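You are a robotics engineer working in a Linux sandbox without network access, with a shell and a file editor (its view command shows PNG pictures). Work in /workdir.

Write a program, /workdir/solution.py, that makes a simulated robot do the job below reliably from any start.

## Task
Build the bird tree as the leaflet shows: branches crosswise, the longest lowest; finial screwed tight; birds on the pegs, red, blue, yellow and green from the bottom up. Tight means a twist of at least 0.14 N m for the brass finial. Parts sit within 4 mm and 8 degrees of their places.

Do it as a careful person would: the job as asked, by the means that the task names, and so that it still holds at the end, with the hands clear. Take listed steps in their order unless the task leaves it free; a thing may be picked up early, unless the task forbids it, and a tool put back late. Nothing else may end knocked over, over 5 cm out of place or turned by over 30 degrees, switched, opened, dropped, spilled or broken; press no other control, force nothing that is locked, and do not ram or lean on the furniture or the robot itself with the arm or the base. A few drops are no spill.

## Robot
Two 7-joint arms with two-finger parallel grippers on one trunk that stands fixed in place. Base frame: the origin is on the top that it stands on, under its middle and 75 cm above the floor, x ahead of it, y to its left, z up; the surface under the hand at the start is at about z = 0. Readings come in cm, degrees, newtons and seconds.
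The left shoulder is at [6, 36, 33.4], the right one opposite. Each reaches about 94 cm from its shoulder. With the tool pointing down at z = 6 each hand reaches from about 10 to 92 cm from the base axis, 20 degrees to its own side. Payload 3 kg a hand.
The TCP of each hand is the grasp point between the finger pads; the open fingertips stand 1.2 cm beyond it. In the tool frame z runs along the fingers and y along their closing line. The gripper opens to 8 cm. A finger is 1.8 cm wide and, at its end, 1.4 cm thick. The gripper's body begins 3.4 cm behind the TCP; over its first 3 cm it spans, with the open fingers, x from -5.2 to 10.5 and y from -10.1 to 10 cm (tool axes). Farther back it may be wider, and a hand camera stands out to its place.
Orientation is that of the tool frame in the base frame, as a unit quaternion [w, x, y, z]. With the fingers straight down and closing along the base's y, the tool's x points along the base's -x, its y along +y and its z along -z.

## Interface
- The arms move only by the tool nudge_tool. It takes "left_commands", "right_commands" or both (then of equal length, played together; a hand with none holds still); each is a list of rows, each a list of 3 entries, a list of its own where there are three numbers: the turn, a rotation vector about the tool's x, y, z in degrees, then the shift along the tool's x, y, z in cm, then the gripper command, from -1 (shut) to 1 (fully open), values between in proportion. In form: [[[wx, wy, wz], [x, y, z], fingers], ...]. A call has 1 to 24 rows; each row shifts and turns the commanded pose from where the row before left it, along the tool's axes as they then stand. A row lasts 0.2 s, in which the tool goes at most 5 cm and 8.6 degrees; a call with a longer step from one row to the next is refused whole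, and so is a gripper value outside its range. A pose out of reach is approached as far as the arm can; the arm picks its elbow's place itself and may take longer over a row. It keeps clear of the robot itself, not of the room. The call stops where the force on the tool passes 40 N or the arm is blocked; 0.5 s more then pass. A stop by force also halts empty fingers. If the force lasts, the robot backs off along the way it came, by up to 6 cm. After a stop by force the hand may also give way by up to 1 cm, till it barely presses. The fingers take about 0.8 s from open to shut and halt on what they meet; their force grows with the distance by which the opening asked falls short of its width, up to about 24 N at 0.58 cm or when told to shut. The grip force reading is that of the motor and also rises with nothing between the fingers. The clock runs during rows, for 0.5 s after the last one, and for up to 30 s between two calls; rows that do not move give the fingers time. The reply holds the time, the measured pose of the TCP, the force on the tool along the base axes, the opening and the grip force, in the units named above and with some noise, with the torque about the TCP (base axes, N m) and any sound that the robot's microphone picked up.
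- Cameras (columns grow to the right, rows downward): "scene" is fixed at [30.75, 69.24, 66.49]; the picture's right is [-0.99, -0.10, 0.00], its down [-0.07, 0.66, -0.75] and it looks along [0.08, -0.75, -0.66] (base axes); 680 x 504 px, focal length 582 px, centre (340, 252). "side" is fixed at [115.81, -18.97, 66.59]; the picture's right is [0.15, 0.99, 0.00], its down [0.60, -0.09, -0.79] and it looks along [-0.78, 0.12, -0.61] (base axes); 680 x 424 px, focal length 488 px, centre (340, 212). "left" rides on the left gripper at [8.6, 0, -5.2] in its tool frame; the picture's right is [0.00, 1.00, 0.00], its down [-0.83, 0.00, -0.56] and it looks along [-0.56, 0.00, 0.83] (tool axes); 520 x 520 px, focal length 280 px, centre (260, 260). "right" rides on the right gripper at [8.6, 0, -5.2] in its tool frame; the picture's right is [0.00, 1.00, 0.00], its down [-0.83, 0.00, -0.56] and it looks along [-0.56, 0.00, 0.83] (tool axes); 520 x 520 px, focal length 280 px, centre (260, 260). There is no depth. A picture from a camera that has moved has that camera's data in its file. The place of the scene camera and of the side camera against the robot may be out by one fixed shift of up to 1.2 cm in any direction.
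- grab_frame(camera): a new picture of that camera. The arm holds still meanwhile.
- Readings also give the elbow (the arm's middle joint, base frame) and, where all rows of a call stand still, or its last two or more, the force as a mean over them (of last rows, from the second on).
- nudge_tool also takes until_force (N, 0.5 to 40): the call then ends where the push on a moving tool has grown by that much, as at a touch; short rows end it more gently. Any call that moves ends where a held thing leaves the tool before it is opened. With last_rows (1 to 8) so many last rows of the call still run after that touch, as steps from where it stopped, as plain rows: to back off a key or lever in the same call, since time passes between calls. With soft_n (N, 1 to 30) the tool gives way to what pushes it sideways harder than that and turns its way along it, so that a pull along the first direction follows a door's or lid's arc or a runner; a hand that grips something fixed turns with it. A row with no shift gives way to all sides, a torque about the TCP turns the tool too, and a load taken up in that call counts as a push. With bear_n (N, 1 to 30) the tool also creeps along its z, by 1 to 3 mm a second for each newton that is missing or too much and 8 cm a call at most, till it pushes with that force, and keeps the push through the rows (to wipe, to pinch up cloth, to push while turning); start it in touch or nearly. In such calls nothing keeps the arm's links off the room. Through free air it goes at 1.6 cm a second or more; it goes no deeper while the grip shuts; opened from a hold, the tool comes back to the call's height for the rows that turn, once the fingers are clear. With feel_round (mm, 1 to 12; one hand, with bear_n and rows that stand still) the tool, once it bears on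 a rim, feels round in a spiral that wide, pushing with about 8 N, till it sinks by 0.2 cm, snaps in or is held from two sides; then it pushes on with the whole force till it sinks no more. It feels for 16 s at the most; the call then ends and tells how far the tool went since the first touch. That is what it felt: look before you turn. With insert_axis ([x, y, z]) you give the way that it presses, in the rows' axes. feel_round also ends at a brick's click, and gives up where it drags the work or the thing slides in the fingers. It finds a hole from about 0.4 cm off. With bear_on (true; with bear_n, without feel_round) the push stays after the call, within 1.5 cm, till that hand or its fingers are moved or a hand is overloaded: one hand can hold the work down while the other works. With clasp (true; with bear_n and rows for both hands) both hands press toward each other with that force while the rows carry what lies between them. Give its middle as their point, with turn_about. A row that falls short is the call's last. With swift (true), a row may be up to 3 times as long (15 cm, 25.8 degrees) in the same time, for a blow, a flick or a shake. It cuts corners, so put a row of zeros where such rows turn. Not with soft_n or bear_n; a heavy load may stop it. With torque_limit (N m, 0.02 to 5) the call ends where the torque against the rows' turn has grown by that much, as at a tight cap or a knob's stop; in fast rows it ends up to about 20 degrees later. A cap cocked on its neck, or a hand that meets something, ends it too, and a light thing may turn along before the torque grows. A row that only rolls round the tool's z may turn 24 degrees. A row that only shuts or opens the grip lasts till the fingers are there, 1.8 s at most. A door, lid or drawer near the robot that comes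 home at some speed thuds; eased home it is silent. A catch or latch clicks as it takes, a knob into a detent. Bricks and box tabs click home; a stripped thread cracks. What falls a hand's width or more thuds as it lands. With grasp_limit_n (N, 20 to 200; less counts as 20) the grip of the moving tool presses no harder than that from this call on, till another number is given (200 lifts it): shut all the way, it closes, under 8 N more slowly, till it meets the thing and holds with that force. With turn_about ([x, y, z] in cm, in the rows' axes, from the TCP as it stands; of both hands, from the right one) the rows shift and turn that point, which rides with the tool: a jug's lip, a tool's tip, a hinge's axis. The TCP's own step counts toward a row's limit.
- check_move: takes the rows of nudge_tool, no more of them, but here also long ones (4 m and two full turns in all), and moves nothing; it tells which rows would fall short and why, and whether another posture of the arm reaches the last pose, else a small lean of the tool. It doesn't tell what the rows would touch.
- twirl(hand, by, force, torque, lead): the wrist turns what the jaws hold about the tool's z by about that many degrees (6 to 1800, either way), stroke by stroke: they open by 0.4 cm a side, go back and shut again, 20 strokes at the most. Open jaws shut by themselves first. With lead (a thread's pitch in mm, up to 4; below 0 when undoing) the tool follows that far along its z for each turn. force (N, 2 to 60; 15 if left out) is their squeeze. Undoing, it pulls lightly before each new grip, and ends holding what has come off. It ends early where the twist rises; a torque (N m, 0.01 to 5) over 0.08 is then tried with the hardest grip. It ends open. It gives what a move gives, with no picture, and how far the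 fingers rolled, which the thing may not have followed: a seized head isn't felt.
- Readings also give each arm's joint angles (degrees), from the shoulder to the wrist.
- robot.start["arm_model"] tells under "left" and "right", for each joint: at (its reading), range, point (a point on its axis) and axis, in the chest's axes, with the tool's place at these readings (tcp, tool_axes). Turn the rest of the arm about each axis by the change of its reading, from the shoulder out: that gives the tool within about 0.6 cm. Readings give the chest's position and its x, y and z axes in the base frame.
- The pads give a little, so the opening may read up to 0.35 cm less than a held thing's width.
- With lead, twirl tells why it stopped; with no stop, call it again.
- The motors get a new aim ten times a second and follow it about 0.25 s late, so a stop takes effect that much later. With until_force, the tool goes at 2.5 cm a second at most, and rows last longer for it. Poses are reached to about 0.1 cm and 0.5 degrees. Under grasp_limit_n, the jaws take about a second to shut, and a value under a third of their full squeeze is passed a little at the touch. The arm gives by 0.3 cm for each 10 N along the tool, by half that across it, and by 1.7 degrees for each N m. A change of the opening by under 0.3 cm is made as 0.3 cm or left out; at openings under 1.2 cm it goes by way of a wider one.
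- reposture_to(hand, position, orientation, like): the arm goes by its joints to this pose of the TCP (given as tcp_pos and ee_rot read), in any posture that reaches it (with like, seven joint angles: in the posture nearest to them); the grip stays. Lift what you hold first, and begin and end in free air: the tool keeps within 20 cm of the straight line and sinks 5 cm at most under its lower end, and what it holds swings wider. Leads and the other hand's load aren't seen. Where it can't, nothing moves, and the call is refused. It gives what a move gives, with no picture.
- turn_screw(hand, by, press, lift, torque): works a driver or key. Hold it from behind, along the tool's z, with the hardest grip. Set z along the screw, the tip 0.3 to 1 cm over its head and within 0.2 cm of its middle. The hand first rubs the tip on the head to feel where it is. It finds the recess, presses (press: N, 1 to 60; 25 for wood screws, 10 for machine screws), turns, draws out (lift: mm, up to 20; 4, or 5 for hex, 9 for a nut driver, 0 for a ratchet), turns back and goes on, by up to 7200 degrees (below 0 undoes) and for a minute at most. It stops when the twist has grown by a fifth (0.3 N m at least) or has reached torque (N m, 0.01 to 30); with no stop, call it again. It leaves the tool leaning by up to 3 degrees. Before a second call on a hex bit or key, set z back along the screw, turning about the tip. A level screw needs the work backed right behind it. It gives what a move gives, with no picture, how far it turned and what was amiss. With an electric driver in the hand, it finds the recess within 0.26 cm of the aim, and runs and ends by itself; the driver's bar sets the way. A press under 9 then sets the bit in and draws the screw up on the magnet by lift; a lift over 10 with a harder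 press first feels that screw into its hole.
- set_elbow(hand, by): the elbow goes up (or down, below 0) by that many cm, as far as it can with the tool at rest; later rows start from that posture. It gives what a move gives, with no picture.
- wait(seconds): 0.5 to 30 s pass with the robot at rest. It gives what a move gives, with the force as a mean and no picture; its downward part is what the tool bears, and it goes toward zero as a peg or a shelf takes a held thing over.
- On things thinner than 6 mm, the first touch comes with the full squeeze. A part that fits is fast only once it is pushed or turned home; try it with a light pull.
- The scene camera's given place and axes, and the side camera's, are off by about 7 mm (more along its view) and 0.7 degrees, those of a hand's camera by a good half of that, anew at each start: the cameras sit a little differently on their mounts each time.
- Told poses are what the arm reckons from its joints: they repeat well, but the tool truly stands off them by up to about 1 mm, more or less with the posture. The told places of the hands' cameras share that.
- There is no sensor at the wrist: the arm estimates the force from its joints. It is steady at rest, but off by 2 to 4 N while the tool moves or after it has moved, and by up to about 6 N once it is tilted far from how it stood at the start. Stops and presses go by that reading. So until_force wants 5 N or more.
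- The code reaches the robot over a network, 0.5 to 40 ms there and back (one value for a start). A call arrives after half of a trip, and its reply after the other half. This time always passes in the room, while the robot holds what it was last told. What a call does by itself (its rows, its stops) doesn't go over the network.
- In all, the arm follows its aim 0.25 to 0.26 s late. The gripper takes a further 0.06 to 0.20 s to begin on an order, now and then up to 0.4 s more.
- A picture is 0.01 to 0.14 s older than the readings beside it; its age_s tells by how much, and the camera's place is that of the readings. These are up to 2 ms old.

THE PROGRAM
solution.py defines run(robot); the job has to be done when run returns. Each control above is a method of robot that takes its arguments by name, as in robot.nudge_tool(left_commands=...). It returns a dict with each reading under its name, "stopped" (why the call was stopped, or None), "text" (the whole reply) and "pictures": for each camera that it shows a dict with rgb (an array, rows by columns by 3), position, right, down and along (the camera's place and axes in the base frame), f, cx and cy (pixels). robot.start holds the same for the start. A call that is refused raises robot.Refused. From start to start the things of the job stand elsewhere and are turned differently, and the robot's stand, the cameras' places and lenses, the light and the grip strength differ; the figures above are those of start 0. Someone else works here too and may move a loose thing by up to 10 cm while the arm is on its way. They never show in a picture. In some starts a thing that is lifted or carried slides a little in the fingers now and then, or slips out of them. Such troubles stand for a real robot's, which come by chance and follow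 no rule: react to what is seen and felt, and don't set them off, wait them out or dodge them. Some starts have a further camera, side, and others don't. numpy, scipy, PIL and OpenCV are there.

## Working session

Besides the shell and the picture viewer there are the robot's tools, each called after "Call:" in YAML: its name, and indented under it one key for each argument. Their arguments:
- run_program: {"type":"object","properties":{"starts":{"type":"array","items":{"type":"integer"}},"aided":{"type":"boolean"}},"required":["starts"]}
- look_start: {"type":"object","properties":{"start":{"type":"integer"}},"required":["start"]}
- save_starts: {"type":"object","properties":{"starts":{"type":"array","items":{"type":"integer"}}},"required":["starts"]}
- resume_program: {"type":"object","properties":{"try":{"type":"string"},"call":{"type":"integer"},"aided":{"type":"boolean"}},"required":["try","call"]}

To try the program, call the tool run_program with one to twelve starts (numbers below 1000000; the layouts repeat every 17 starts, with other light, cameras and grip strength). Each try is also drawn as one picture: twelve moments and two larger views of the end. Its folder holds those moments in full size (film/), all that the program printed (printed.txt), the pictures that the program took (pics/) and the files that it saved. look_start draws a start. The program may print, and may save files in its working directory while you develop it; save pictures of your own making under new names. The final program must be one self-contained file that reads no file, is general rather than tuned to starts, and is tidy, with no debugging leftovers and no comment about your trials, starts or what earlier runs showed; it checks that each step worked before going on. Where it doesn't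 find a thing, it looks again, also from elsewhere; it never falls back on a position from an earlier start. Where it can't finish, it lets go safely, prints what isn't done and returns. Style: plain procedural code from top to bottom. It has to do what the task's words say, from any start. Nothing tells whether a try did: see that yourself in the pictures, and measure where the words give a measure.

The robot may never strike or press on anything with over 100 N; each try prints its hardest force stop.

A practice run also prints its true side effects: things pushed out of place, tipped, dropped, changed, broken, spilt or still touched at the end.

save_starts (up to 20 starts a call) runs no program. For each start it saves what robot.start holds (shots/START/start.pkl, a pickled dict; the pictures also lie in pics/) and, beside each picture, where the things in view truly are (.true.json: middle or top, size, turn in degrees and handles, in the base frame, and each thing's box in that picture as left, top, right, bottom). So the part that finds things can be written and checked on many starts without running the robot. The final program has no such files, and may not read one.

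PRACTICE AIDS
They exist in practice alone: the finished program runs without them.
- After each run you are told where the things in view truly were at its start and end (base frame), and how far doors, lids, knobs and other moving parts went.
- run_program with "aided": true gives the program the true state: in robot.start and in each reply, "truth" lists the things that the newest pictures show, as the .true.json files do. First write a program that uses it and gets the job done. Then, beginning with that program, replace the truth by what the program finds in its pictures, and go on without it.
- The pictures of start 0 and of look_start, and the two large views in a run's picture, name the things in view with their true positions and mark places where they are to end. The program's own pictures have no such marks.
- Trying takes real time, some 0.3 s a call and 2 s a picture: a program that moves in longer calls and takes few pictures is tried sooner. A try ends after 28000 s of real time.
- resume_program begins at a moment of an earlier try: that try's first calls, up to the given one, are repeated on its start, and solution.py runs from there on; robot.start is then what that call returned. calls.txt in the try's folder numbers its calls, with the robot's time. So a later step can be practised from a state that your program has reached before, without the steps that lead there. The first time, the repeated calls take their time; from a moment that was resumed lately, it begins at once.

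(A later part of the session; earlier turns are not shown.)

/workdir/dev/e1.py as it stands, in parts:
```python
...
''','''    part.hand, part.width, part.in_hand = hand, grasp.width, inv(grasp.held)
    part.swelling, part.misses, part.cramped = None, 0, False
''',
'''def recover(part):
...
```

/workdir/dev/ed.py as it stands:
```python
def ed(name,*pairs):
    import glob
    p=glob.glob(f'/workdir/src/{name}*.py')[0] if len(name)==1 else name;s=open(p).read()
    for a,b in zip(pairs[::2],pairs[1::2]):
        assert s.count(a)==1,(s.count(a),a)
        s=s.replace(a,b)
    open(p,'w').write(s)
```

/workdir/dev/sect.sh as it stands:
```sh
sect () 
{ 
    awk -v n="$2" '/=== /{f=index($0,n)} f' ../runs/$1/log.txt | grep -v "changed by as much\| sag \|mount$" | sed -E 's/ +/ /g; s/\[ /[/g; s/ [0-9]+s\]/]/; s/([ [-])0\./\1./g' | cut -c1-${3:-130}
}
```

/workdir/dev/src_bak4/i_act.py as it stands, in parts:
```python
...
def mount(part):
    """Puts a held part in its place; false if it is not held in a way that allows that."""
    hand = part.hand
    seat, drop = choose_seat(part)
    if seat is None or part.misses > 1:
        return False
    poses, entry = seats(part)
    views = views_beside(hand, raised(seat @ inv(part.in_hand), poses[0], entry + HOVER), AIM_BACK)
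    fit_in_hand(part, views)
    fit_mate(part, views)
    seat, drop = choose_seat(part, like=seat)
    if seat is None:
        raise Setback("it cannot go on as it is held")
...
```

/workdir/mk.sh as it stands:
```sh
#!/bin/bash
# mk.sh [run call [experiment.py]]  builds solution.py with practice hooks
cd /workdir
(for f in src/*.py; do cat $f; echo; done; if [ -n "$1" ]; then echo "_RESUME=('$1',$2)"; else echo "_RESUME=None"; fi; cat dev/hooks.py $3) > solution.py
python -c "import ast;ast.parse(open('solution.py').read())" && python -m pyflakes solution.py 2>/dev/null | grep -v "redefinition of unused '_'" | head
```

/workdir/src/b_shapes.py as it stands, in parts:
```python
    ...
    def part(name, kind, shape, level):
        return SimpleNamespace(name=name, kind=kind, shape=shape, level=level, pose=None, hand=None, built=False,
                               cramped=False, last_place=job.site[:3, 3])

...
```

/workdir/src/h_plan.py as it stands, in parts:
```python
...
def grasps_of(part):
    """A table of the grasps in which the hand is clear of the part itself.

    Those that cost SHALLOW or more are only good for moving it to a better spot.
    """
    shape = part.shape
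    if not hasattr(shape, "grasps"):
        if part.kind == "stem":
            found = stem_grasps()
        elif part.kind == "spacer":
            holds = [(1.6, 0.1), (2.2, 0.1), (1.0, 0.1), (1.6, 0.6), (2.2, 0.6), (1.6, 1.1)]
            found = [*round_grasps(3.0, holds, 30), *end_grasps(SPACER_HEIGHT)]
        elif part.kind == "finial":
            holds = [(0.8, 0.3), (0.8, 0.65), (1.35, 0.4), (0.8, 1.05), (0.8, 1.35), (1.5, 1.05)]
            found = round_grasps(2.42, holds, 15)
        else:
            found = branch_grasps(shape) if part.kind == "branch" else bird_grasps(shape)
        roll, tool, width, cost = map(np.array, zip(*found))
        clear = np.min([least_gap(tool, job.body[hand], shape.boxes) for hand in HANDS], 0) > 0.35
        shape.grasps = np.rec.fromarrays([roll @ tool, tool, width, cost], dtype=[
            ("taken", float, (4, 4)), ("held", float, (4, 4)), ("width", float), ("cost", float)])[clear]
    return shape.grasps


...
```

```bash
cd /workdir/dev && grep -hv "set-downs" tpA.txt tpB.txt | cut -c1-200; grep -n "strut\|shallow\|resembles" ../src/*.py | cut -c1-150
```

```text
0 12 cm branch l1 [16. -7.] | l c1.3 w0.4 g5.0 (h-7 t1 r-0 z2.6) -> (h91 t0 r0 z22.4) drop 0.0 mc1.3 [2s]
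2 finial       l0 [15.  8.] | r cinf w2.4 g5.8 (h-150 t-15 r0 z2.5) -> DOWN (h-60 t-15 r0 z3.8) lean0 | r c1.1 w2.4 g0.4 (h-90 t0 r0 z3.0) -> (h-105 t0 r0 z22.8) drop 0.0 mc1.1 [5s]
2 first red bi l92 [-17.  21.] | l cinf w3.7 g5.5 (h-100 t-24 r-2 z1.8) -> DOWN (h-130 t-51 r-2 z3.5) lean92 | r cinf w2.8 g0.3 (h-39 t-47 r-11 z3.5) -> DOWN (h127 t33 r-0 z3.1) lean12 | r c1.1 w2.8 g
2 first blue b l93 [16. 32.] | l cinf w2.8 g5.6 (h-7 t18 r-15 z2.3) -> DOWN (h-135 t-57 r0 z3.2) lean18 | r c1.2 w2.8 g0.3 (h-59 t-15 r0 z3.0) -> (h-150 t-15 r0 z14.2) drop 0.0 mc1.3 [7s]
3 first green  l92 [-16.  23.] | l cinf w3.5 g2.6 (h17 t5 r0 z1.5) -> DOWN (h77 t5 r0 z3.2) lean92 | r c1.9 w3.5 g1.8 (h-104 t4 r-15 z3.4) -> (h-90 t-90 r-7 z22.7) drop 0.0 mc2.2 [15s]
4 finial       l94 [14. 16.] | r cinf w2.4 g0.4 (h-1 t19 r0 z1.6) -> DOWN (h120 t-51 r0 z3.2) lean24 | r c1.1 w2.4 g0.4 (h30 t0 r0 z3.0) -> (h-105 t0 r0 z22.8) drop 0.0 mc1.1 [6s]
6 first green  l93 [16.  6.] | r cinf w2.8 g5.7 (h-162 t-11 r-15 z2.5) -> DOWN (h-133 t-11 r12 z4.2) lean93 | r c2.5 w2.8 g0.3 (h48 t33 r11 z3.6) -> (h7 t-60 r0 z22.2) drop 0.0 mc2.5 [12s]
7 finial       l94 [-16.  17.] | l cinf w2.4 g0.4 (h19 t-12 r0 z1.6) -> DOWN (h139 t-12 r0 z2.9) lean94 | l cinf w2.4 g0.3 (h139 t-49 r0 z2.9) -> DOWN (h60 t33 r0 z2.8) lean12 | r c1.1 w2.4 g0.4 (h-75
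7 first green  l93 [-17.  26.] | l cinf w2.8 g0.3 (h-153 t18 r-1 z1.7) -> DOWN (h-15 t-63 r-0 z3.0) lean12 | r c1.0 w2.8 g0.3 (h-150 t-15 r0 z3.0) -> (h-150 t-15 r0 z22.6) drop 0.0 mc1.1 [11s]
8 second red b l0 [15.  6.] | r cinf w2.8 g5.6 (h164 t-22 r0 z2.2) -> DOWN (h-172 t-22 r-0 z3.4) lean0 | r c1.1 w2.8 g0.3 (h113 t-30 r0 z2.9) -> (h142 t-30 r0 z9.9) drop 0.0 mc1.2 [6s]
9 first green  l92 [-17.  27.] | r cinf w3.5 g3.0 (h178 t-28 r-2 z1.8) -> DOWN (h-122 t-28 r-2 z3.6) lean92 | r c1.9 w3.5 g1.8 (h-122 t0 r-17 z3.5) -> (h90 t-90 r7 z22.7) drop 0.0 mc2.1 [11s]
10 spacer 1     l89 [16. 22.] | r cinf w3.2 g5.5 (h-79 t-10 r-1 z2.1) -> DOWN (h-169 t-10 r-1 z3.4) lean89 | r c1.9 w3.0 g0.1 (h-79 t7 r0 z2.8) -> (h-90 t-83 r0 z5.6) drop 4.0 mc1.9 [11s]
10 first yellow l106 [16. 26.] | l cinf w3.5 g2.4 (h15 t25 r5 z2.1) -> DOWN (h-82 t-59 r7 z3.8) lean24 | r c1.4 w3.5 g1.4 (h-92 t-22 r7 z3.4) -> (h90 t-22 r7 z18.8) drop 0.0 mc1.4 [7s]
13 first green  l93 [-15.  15.] | r cinf w3.5 g2.0 (h177 t-20 r-5 z1.9) -> DOWN (h87 t-20 r-5 z3.2) lean93 | r c1.6 w3.5 g1.8 (h86 t2 r-13 z3.5) -> (h90 t-90 r7 z22.7) drop 0.0 mc1.8 [14s]
14 first green  l93 [17.  3.] | r cinf w3.7 g5.5 (h-87 t-25 r3 z1.9) -> DOWN (h-27 t2 r3 z3.6) lean93 | l c1.5 w2.8 g0.3 (h63 t33 r3 z3.6) -> (h15 t-60 r0 z22.2) drop 0.0 mc1.6 [13s]
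14 second green l93 [-18.  24.] | l cinf w2.8 g5.6 (h-171 t-11 r-15 z2.5) -> DOWN (h101 t-12 r12 z4.2) lean93 | l cinf w2.8 g0.3 (h101 t33 r4 z3.6) -> DOWN (h-143 t-48 r-0 z3.0) lean12 | l c1.7 w2.8 g
../src/a_base.py:63:def resembles(pose, others, distance):
../src/c_arm.py:62:    The arms mirror each other, so the strut of each forearm passes its wrist on the inner side.
../src/c_arm.py:67:    strut = wrist + (-7.5 if hand == "left" else 7.5) * axes[:, 5]
../src/c_arm.py:69:    centres = [upper, elbow, wrist + 32 * back, wrist + 23 * back, strut + 16 * back, strut + 8 * back,
../src/c_arm.py:70:               strut, wrist, (wrist + behind) / 2, behind, behind - 5 * tool[:, :3, 2]]
../src/h_plan.py:317:            grasps = grasps[resembles(like, tools, 2.5) & can_slide_to(hand, tools)]
../src/i_act.py:201:    part.swelling, part.misses, part.cramped, part.shallow = None, 0, False, grasp.cost >= SHALLOW
../src/i_act.py:240:        cost[~(at_hand & resembles(like, poses, 2))] = np.inf
../src/i_act.py:372:    if seat is None or part.shallow or part.misses > 1:
```

```bash
cd /workdir/dev && grep -l "w0\.4 " ../runs/0[12]*/log.txt; . ./sect.sh; sect 020_start68 "12 cm" 120 | head -30; grep -h -A6 "grasp .* g[5-9]\.[0-9]" ../runs/02[03]_*/log.txt | grep "  seat " | awk '{print ($4=="None")?"putdown":"direct"}' | sort | uniq -c
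```

```text
../runs/015_start17/log.txt
../runs/016_start34/log.txt
../runs/020_start68/log.txt
[279] === 12 cm branch [15.62 -7.16 .03] lean 2 real 723
[279] grasp right w0.4 g5.0 (15.1 -12.0 2.6 h173 t-2 r0) [2s]
[285] refit 12 cm branch q0.73/0.73 moved [-.04 -.03 .03] rot 1 
[285] no grasp
[285] SETBACK 12 cm branch: it lies otherwise than it did
[285] grasp left w0.4 g5.0 (15.0 -12.0 2.7 h-7 t1 r1) [1s]
[291] refit 12 cm branch q0.70/0.70 moved [-.11 .01 -.02] rot 1 
[291] grasp left w0.4 g5.0 (15.0 -11.9 2.6 h-7 t2 r0) [0s]
[293] feel (15.0 -11.9 2.6 h-7 t2 r0) short .00 off [.05 -.02 .02] F [-.6, 1.9, .6] w2.15
[296] in hand q0.62 w0.23 d[-.35 .09 .14] r[-.76 1.89 -5.11] 
[296] seat (4.9 .4 22.4 h86 t3 r-1) drop .0
[301] in hand q0.72 w0.28 d[-.13 .04 -.02] r[.28 1.13 -2. ] 
[301] mate q0.55 d[-.03 .06 -.08] r[-.43 -.01 .02] 
[301] seat (4.9 .5 22.4 h84 t4 r-0) drop .0
[305] feel (4.9 .5 22.6 h84 t4 r-0) short .00 off [.04 -.02 -.03] F [.3, .7, .0] w0.28
[306] in hand q0.66 w0.28 d[.02 . -.01] r[-.13 .41 -.11] 
[307] feel (4.9 .5 22.4 h84 t4 r-0) short .00 off [.05 .01 -.01] F [1.1, .7, .7] w0.28
[315] mate q0.66 d[.03 -.01 -.01] r[.16 .01 -.51] 
[315] seated True q0.60 d[.04 .01 .02] r[-2.24 -.01 .39] 
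      5 direct
     13 putdown
```

```bash
cd /workdir/dev && PYTHONPATH=. python - <<'E'
from ed import ed
ed('i','''    part.swelling, part.misses, part.cramped, part.shallow = None, 0, False, grasp.cost >= SHALLOW
''','''    part.swelling, part.misses, part.cramped = None, 0, False
''','''seat is None or part.shallow or part.misses > 1''','''seat is None or part.misses > 1''')
ed('h','''    Those that cost SHALLOW or more are only good for moving it to a better spot.''','''    Those that cost SHALLOW or more are a last resort, for getting it out of a tight spot.''')
E
cd .. && ./mk.sh && cat src/d_see.py src/e_fit.py | head -320
```

```text
# ---------------------------------------------------------------- pictures

# Hue from and to, saturation from and to, least brightness.
COLOURS = {"red": (-12, 11, 0.5, 1, 35), "blue": (200, 228, 0.36, 1, 25), "yellow": (35, 60, 0.5, 1, 35),
           "green": (95, 145, 0.26, 1, 20), "finial": (34, 60, 0.33, 1, 25), "spacer": (22, 40, 0.16, 0.52, 62),
           "stem": (23, 37, 0.36, 0.7, 62), "branch": (-35, 24, 0.1, 0.62, 25)}


def as_view(camera, picture):
    """A picture with its camera's told pose; that of a hand's camera is corrected by job.lens."""
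    told = shift(*picture["position"])
    left, _, right = np.linalg.svd(np.stack([picture["right"], picture["down"], picture["along"]], 1))
    told[:3, :3] = left @ right
    rgb = cv2.GaussianBlur(np.asarray(picture["rgb"], np.float32), (0, 0), 0.7)
    view = SimpleNamespace(camera=camera, told=told, focal=picture["f"], rgb=rgb, kinds={},
                           centre=np.array([picture["cx"], picture["cy"]]) - 0.5, free=np.ones(rgb.shape[:2], bool))
    if camera in HANDS:
        view.tool = told @ inv(CAMERA_MOUNT)
        view.tool[:3, 3] = job.now[camera + "_tcp_pos"]
        view.told, view.opening = view.tool @ CAMERA_MOUNT, job.now[camera + "_width"]
        mask_gripper(view)
    return view


def look(camera):
    return as_view(camera, call("grab_frame", camera=camera)["pictures"][camera])


def eye_of(view):
    return view.told @ job.lens.get(view.camera, np.eye(4))


def project(view, points, eye=None):
    local = apply(inv(eye_of(view) if eye is None else eye), points)
    return local[..., :2] / np.maximum(local[..., 2:], 0.5) * view.focal + view.centre


def pick_pixels(image, pixels, outside=0):
    """The image's values at the nearest pixels."""
    column, row = np.moveaxis(np.rint(pixels).astype(int), -1, 0)
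    inside = (column >= 0) & (column < image.shape[1]) & (row >= 0) & (row < image.shape[0])
    values = image[np.where(inside, row, 0), np.where(inside, column, 0)]
    values[~inside] = outside
    return values


def paint_hull(mask, pixels):
    hull = cv2.convexHull(np.rint(np.clip(pixels, -3000, 3000) * 8).astype(np.int32))
    cv2.fillConvexPoly(mask, hull, 1, shift=3)


def mask_gripper(view):
    """Leaves out the pixels of a hand's picture that its own fingers and body cover."""
    mask = np.zeros(view.rgb.shape[:2], np.uint8)
    for box in finger_boxes(view.opening + 0.1) + [block((-2, -10, -5), (2, 10, -3.5))]:
        paint_hull(mask, project(view, apply(view.tool, skin(box, 30))))
    view.free = cv2.dilate(mask, np.ones((7, 7), np.uint8)) == 0


def floor_grid(xs, ys, z):
    return np.stack(np.broadcast_arrays(xs[:, None], ys[None, :], z), -1).astype(float)


def board_colour(view):
    """Where a picture has the board's greyish teal, judged against the picture's own whites."""
    rgb = cv2.GaussianBlur(view.rgb, (0, 0), 1.5) + 4
    light = rgb.mean(2)
    whites = rgb[(light > np.percentile(light, 75)) & (rgb.max(2) < 252)]
    red, green, blue = np.moveaxis(np.log(rgb / np.median(whites / whites[:, 1:2], 0)), -1, 0)
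    return (red - green < -0.05) & (red - green > -0.3) & (np.abs(blue - green - 0.03) < 0.12)


def locate_board(views):
    """The rough pose of the board's middle on the table, x away from the robot, and how well it matches."""
    xs, ys = np.arange(-10.0, 110), np.arange(-90.0, 90)
    grid = floor_grid(xs, ys, BOARD_TOP)
    teal = np.any([pick_pixels(board_colour(view) & view.free, project(view, grid)) for view in views], 0)
    offsets = floor_grid(np.arange(-50.0, 51), np.arange(-50.0, 51), 0)
    best = (-np.inf, None)
    for heading in np.arange(-90, 90, 1.5):
        x, y, _ = np.moveaxis(np.abs(apply(turn("z", -heading), offsets)), -1, 0)
        face = (x < BOARD_HALF[0] - 0.85) & (y < BOARD_HALF[1] - 0.85) & (np.maximum(x, y) > BASE_HALF + 1)
        weights = np.where(face, 1.0, -1.0 * ((x < BOARD_HALF[0] + 4) & (y < BOARD_HALF[1] + 4))) / face.sum()
        match = cv2.filter2D(teal.astype(np.float32), -1, weights.astype(np.float32), borderType=cv2.BORDER_CONSTANT)
        i, j = np.unravel_index(match.argmax(), match.shape)
        if match[i, j] > best[0]:
            away = np.cos(np.radians(heading - heading_of((xs[i], ys[j])))) > 0
            best = (match[i, j], shift(xs[i], ys[j]) @ turn("z", heading if away else heading + 180))
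    return best[1], best[0]


def balance_colours(hand, views):
    """Notes the colour cast of a hand's camera, as it shows on the board."""
    grid = apply(job.site, floor_grid(np.arange(-12.0, 12), np.arange(-42.0, 42), BOARD_TOP))
    colours = np.vstack([pick_pixels(view.rgb, project(view, grid))[pick_pixels(view.free, project(view, grid))]
                         for view in views]) + 1
    job.cast[hand] = (np.median(colours / colours[:, 1:2], 0) / (0.89, 1, 1.02)).astype(np.float32)


def kind_mask(view, kind):
    """Where a picture has the colour of a kind of part."""
    if not view.kinds:
        hue, strength, light = np.moveaxis(cv2.cvtColor(view.rgb / job.cast[view.camera], cv2.COLOR_RGB2HSV), -1, 0)
        hue = (hue + 60) % 360 - 60
        view.kinds = {name: (hue > first) & (hue < last) & (strength > pale) & (strength < vivid) & (light > dark)
                      for name, (first, last, pale, vivid, dark) in COLOURS.items()}
        holes = ndimage.label(~view.kinds["spacer"])[0]
        view.kinds["spacer"] |= np.bincount(holes.ravel())[holes] < 2500
    return view.kinds[kind]


# ---------------------------------------------------------------- fitting a shape to pictures

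CHROMA = (2.0 * np.eye(3) - 0.45).astype(np.float32)


def box_planes(box):
    frame, half, rounding = box
    normals = np.vstack([frame[:3, :3].T, -frame[:3, :3].T])
    return np.column_stack([normals, -normals @ frame[:3, 3] - np.tile(half + 0.8 * rounding, 2)])


def crossing(points, eye, planes):
    """Whether the sight lines through some points meet a convex piece, and whether in front of them."""
    depth = points @ planes[:, :3].T + planes[:, 3]
    rate = (eye - points) @ planes[:, :3].T
    along = -depth / np.where(np.abs(rate) < 1e-9, 1e-9, rate)
    enter, leave = np.where(rate < 0, along, -np.inf).max(1), np.where(rate >= 0, along, np.inf).min(1)
    meets = (enter < leave) & (enter < 1)
    return meets, meets & (leave > 0.002)


def through_bore(shape, eye):
    """Which edge points an eye, in the shape's frame, sees through the other end of its bore."""
    point = shape.point
    along = (2 * (shape.middle[2] - point[:, 2]) / (eye[2] - point[:, 2] + 1e-9))[:, None]
    return norm((point + along * (eye - point))[:, :2], axis=1) < shape.bore - 0.08


def visible_edges(shape, view, seen, covers):
    """The shape's edge points that show when it has the pose seen in the camera's frame.

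    Gives them with their outward directions in the picture, the pixels of edge that each
    stands for, and whether each lies on the outline.
    """
    eye = inv(seen)[:3, 3]
    front, other_front = ((facing * (eye - shape.point)).sum(1) > 0 for facing in (shape.facing, shape.other_facing))
    far_rim = (shape.piece < 0) & ~front & through_bore(shape, eye)
    index = np.flatnonzero((front != other_front) | (shape.crease & front) | far_rim)
    point, outline = shape.point[index], (front != other_front)[index]
    pixel = project(view, point, inv(seen))
    run = project(view, point + 0.1 * shape.run[index], inv(seen)) - pixel
    normal = run[:, ::-1] * (1, -1) / (norm(run, axis=1, keepdims=True) + 1e-9)
    outward = shape.facing[index] + shape.other_facing[index]
    normal *= np.where(((project(view, point + 0.01 * outward, inv(seen)) - pixel) * normal).sum(1) < 0, -1, 1)[:, None]
    shows = (apply(seen, point)[:, 2] > 2) & pick_pixels(view.free, pixel)
    for piece, planes in enumerate(shape.planes):
        meets, hides = crossing(point, eye, planes)
        shows &= ~hides | (shape.piece[index] == piece) | far_rim[index]
        outline &= ~meets | (shape.piece[index] == piece)
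    for box in covers:
        shows &= ~crossing(apply(seen, point), np.zeros(3), box_planes(box))[1]
    weight = np.minimum(10 * norm(run, axis=1), 8) * shape.stress[index]
    return point[shows], normal[shows], weight[shows], outline[shows]


def edge_peaks(view, pixel, normal, outline, reach, kind):
    """Along each line, where the picture's four likeliest edges lie, and how likely each is."""
    offsets = np.arange(-reach - 3, reach + 3.1, 0.5)
    lines = (pixel[:, None] + offsets[:, None] * normal[:, None]).astype(np.float32)
    colour = cv2.remap(view.rgb, lines, None, cv2.INTER_CUBIC, borderMode=cv2.BORDER_REPLICATE)
    slope = norm((colour[:, 2:] - colour[:, :-2]) @ CHROMA, axis=2) / (colour.mean((1, 2))[:, None] + 30)
    before, peak, after = slope[:, 4:-6], slope[:, 5:-5], slope[:, 6:-4]
    score = peak ** 2 / (peak ** 2 + 0.06 ** 2) * ((peak > before) & (peak >= after))
    place = offsets[6:-6] + 0.25 * (before - after) / np.minimum(before - 2 * peak + after, -1e-6)
    if kind is not None:
        own = cv2.remap(kind_mask(view, kind).astype(np.float32), lines, None, cv2.INTER_LINEAR)
        inside, outside = (own[:, :-12] + own[:, 2:-10]) / 2, (own[:, 12:] + own[:, 10:-2]) / 2
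        score *= np.where(outline[:, None], (0.55 + 0.45 * inside) * (1 - 0.4 * outside), 1)
    best = np.argsort(-score, 1)[:, :4]
    return np.take_along_axis(place, best, 1), np.take_along_axis(score, best, 1)


def measure_edges(shape, placing, guess, views, kind, covers, reach):
    """For all edge points in all views: the edges found, their scores and weights, and how they move with the guess."""
    found = []
    for view in views:
        seen = placing(guess, view)
        point, normal, weight, outline = visible_edges(shape, view, seen, covers(view))
        if len(point) > 3:
            pixel = project(view, point, inv(seen))
            nudged = np.array([placing(guess + step, view) for step in 0.01 * np.eye(len(guess))])
            motion = ((project(view, point, inv(nudged)) - pixel) * normal).sum(2).T / 0.01
            span = np.clip(reach * np.percentile(norm(motion, axis=1), 80), 3, 40).round()
            found.append((*edge_peaks(view, pixel, normal, outline, span, kind), weight, motion))
    return [np.concatenate(column) for column in zip(*found)]


def search_edges(place, score, weight, motion, scale):
    """The change of the guess that brings the most edge points onto edges, by ever narrower random trials."""
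    random = np.random.default_rng(0)
    some = random.choice(len(weight), 250, p=weight / weight.sum())
    place, score, motion = (values[some].astype(np.float32) for values in (place, score, motion))
    mean, spread = np.zeros(motion.shape[1]), scale ** 2 * np.eye(motion.shape[1])
    for _ in range(6):
        trials = random.multivariate_normal(mean, spread, 400).astype(np.float32)
        trials[0] = mean
        offsets = trials @ motion.T
        width = np.maximum(0.35 * offsets.std(0), 0.9)[:, None]
        match = (score / (1 + ((offsets[..., None] - place) / width) ** 2)).max(2).mean(1)
        best = trials[np.argsort(0.002 * (trials ** 2).sum(1) - match)[:30]]
        mean, spread = best.mean(0), 1.3 * np.cov(best.T) + 1e-6 * np.eye(len(mean))
    return mean


def fit_edges(shape, placing, count, views, kind=None, covers=lambda view: ()):
    """Finds count numbers, each about 0 +- 1, for which placing(numbers, view) lays the shape on the picture's edges.

    Gives them, the share of the edges that match, and how many pixels of edge there were to match.
    """
    guess, quality, amount = np.zeros(count), 0.0, 0.0
    for reach, searching in ((2.5, True), (0.8, True), (0.2, False)):
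        found = measure_edges(shape, placing, guess, views, kind, covers, reach)
        if not found:
            return guess, 0.0, 0.0
        place, score, weight, motion = found
        change = search_edges(*found, reach / 2.5) if searching else np.zeros(count)
        for width in (2.0, 1.5, 1.0, 1.0, 0.8, 0.8):
            miss = place - (motion @ change)[:, None]
            match = score * np.exp(-0.5 * (miss / width) ** 2)
            miss, match = np.take_along_axis(miss, match.argmax(1)[:, None], 1)[:, 0], match.max(1)
            weighted = motion.T * (weight * match / 4)
            change += np.linalg.solve(weighted @ motion + np.eye(count), weighted @ miss - guess - change)
        guess, quality, amount = guess + change, weight @ match / weight.sum(), weight.sum()
    return guess, quality, amount


def nudge(numbers):
    return shift(*numbers[:3]) @ spin(numbers[3:])


def calibrate(hand, views):
    """Finds the base, and with it how the hand's camera really sits on its mount; tells how well they match."""
    shape, quality = base_shape(), 0.0
    for site_spread, lens_spread in (((1.2, 1.2, 0.1, 0, 0, 1.5), (0, 0, 0, 0, 0, 0)),
                                     ((0.3, 0.3, 0.1, 0.2, 0.2, 0.5), (0.4, 0.4, 0.5, 0.5, 0.5, 0.5)),
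                                     ((0.3, 0.3, 0.1, 0.2, 0.2, 0.5), (0.3, 0.3, 0.3, 0.4, 0.4, 0.4))):
        def placing(numbers, view):
            return inv(eye_of(view) @ nudge(numbers[6:] * lens_spread)) @ job.site @ nudge(numbers[:6] * site_spread)

        numbers, quality, _ = fit_edges(shape, placing, 12, views)
        job.lens[hand] = job.lens[hand] @ nudge(numbers[6:] * lens_spread)
        site = job.site @ nudge(numbers[:6] * site_spread)
        job.site = shift(*apply(site, np.array([[0, 0, BASE_TOP]]))[0, :2]) @ turn("z", heading_of(site[:, 0]))
    for view in views:
        mask_gripper(view)
    return quality


def covers_for(part, pose):
    """The things that may hide a part at a pose, as a function that gives them in a view's camera frame."""
    others = [other for other in job.parts if other is not part]
    size = norm(part.shape.corners - part.shape.middle, axis=1).max()
    known = {}

    def covers(view):
        if id(view) not in known:
            boxes = furniture(job.site)[:2] * (part.kind is not None) + job.leaflet
            for other in others:
                if other.hand == view.camera:
                    boxes += part_boxes(other, view.tool @ other.in_hand)
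                elif other.hand is None and other.pose is not None:
                    boxes += part_boxes(other, other.pose)
            sight, back = np.linspace(eye_of(view)[:3, 3], centre_of(part.shape, pose), 16), inv(eye_of(view))
            near = [box for box in boxes if gaps(sight, [box]).min() < size + 0.7]
            known[id(view)] = [(back @ frame, half - 0.06, rounding) for frame, half, rounding in near]
        return known[id(view)]

    return covers


def centre_of(shape, pose):
    return apply(pose, shape.middle[None])[..., 0, :]


def swell(shape, amount):
    """Lets a shape seem a little larger or smaller than it is, so that blur is not taken for distance."""
    scale = 1 + amount * (0.003 if shape.outline[0] else 0.02)
    return shift(*shape.middle) @ np.diag([scale, scale, scale, 1]) @ shift(*-shape.middle)


def fit_pose(shape, pose, views, spread, kind, covers):
    """Fits a shape that may be off a pose by a spread: along its own x, y, z, and in turns about its middle."""
    def posed(numbers):
        return pose @ shift(*shape.middle) @ nudge(numbers[:6] * spread) @ shift(*-shape.middle)

    def placing(numbers, view):
        return inv(eye_of(view)) @ posed(numbers) @ swell(shape, numbers[6])

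    numbers, quality, amount = fit_edges(shape, placing, 7, views, kind, covers)
    return posed(numbers), quality * min(1.0, amount / 120)


def edge_match(shape, pose, views, kind, covers):
    """The share of a shape's edges that lie near edges of the pictures, with no fitting."""
    matched, amount = 0.0, 1.0
    for view in views:
        seen = inv(eye_of(view)) @ pose
        point, normal, weight, outline = visible_edges(shape, view, seen, covers(view))
        if len(point):
            width = max(1.2, 0.12 * view.focal / norm(seen[:3, 3]))
            place, score = edge_peaks(view, project(view, point, inv(seen)), normal, outline, round(2 * width), kind)
            matched += weight @ (score * np.exp(-0.5 * (place / width) ** 2)).max(1)
            amount += weight.sum()
    return matched / amount
```

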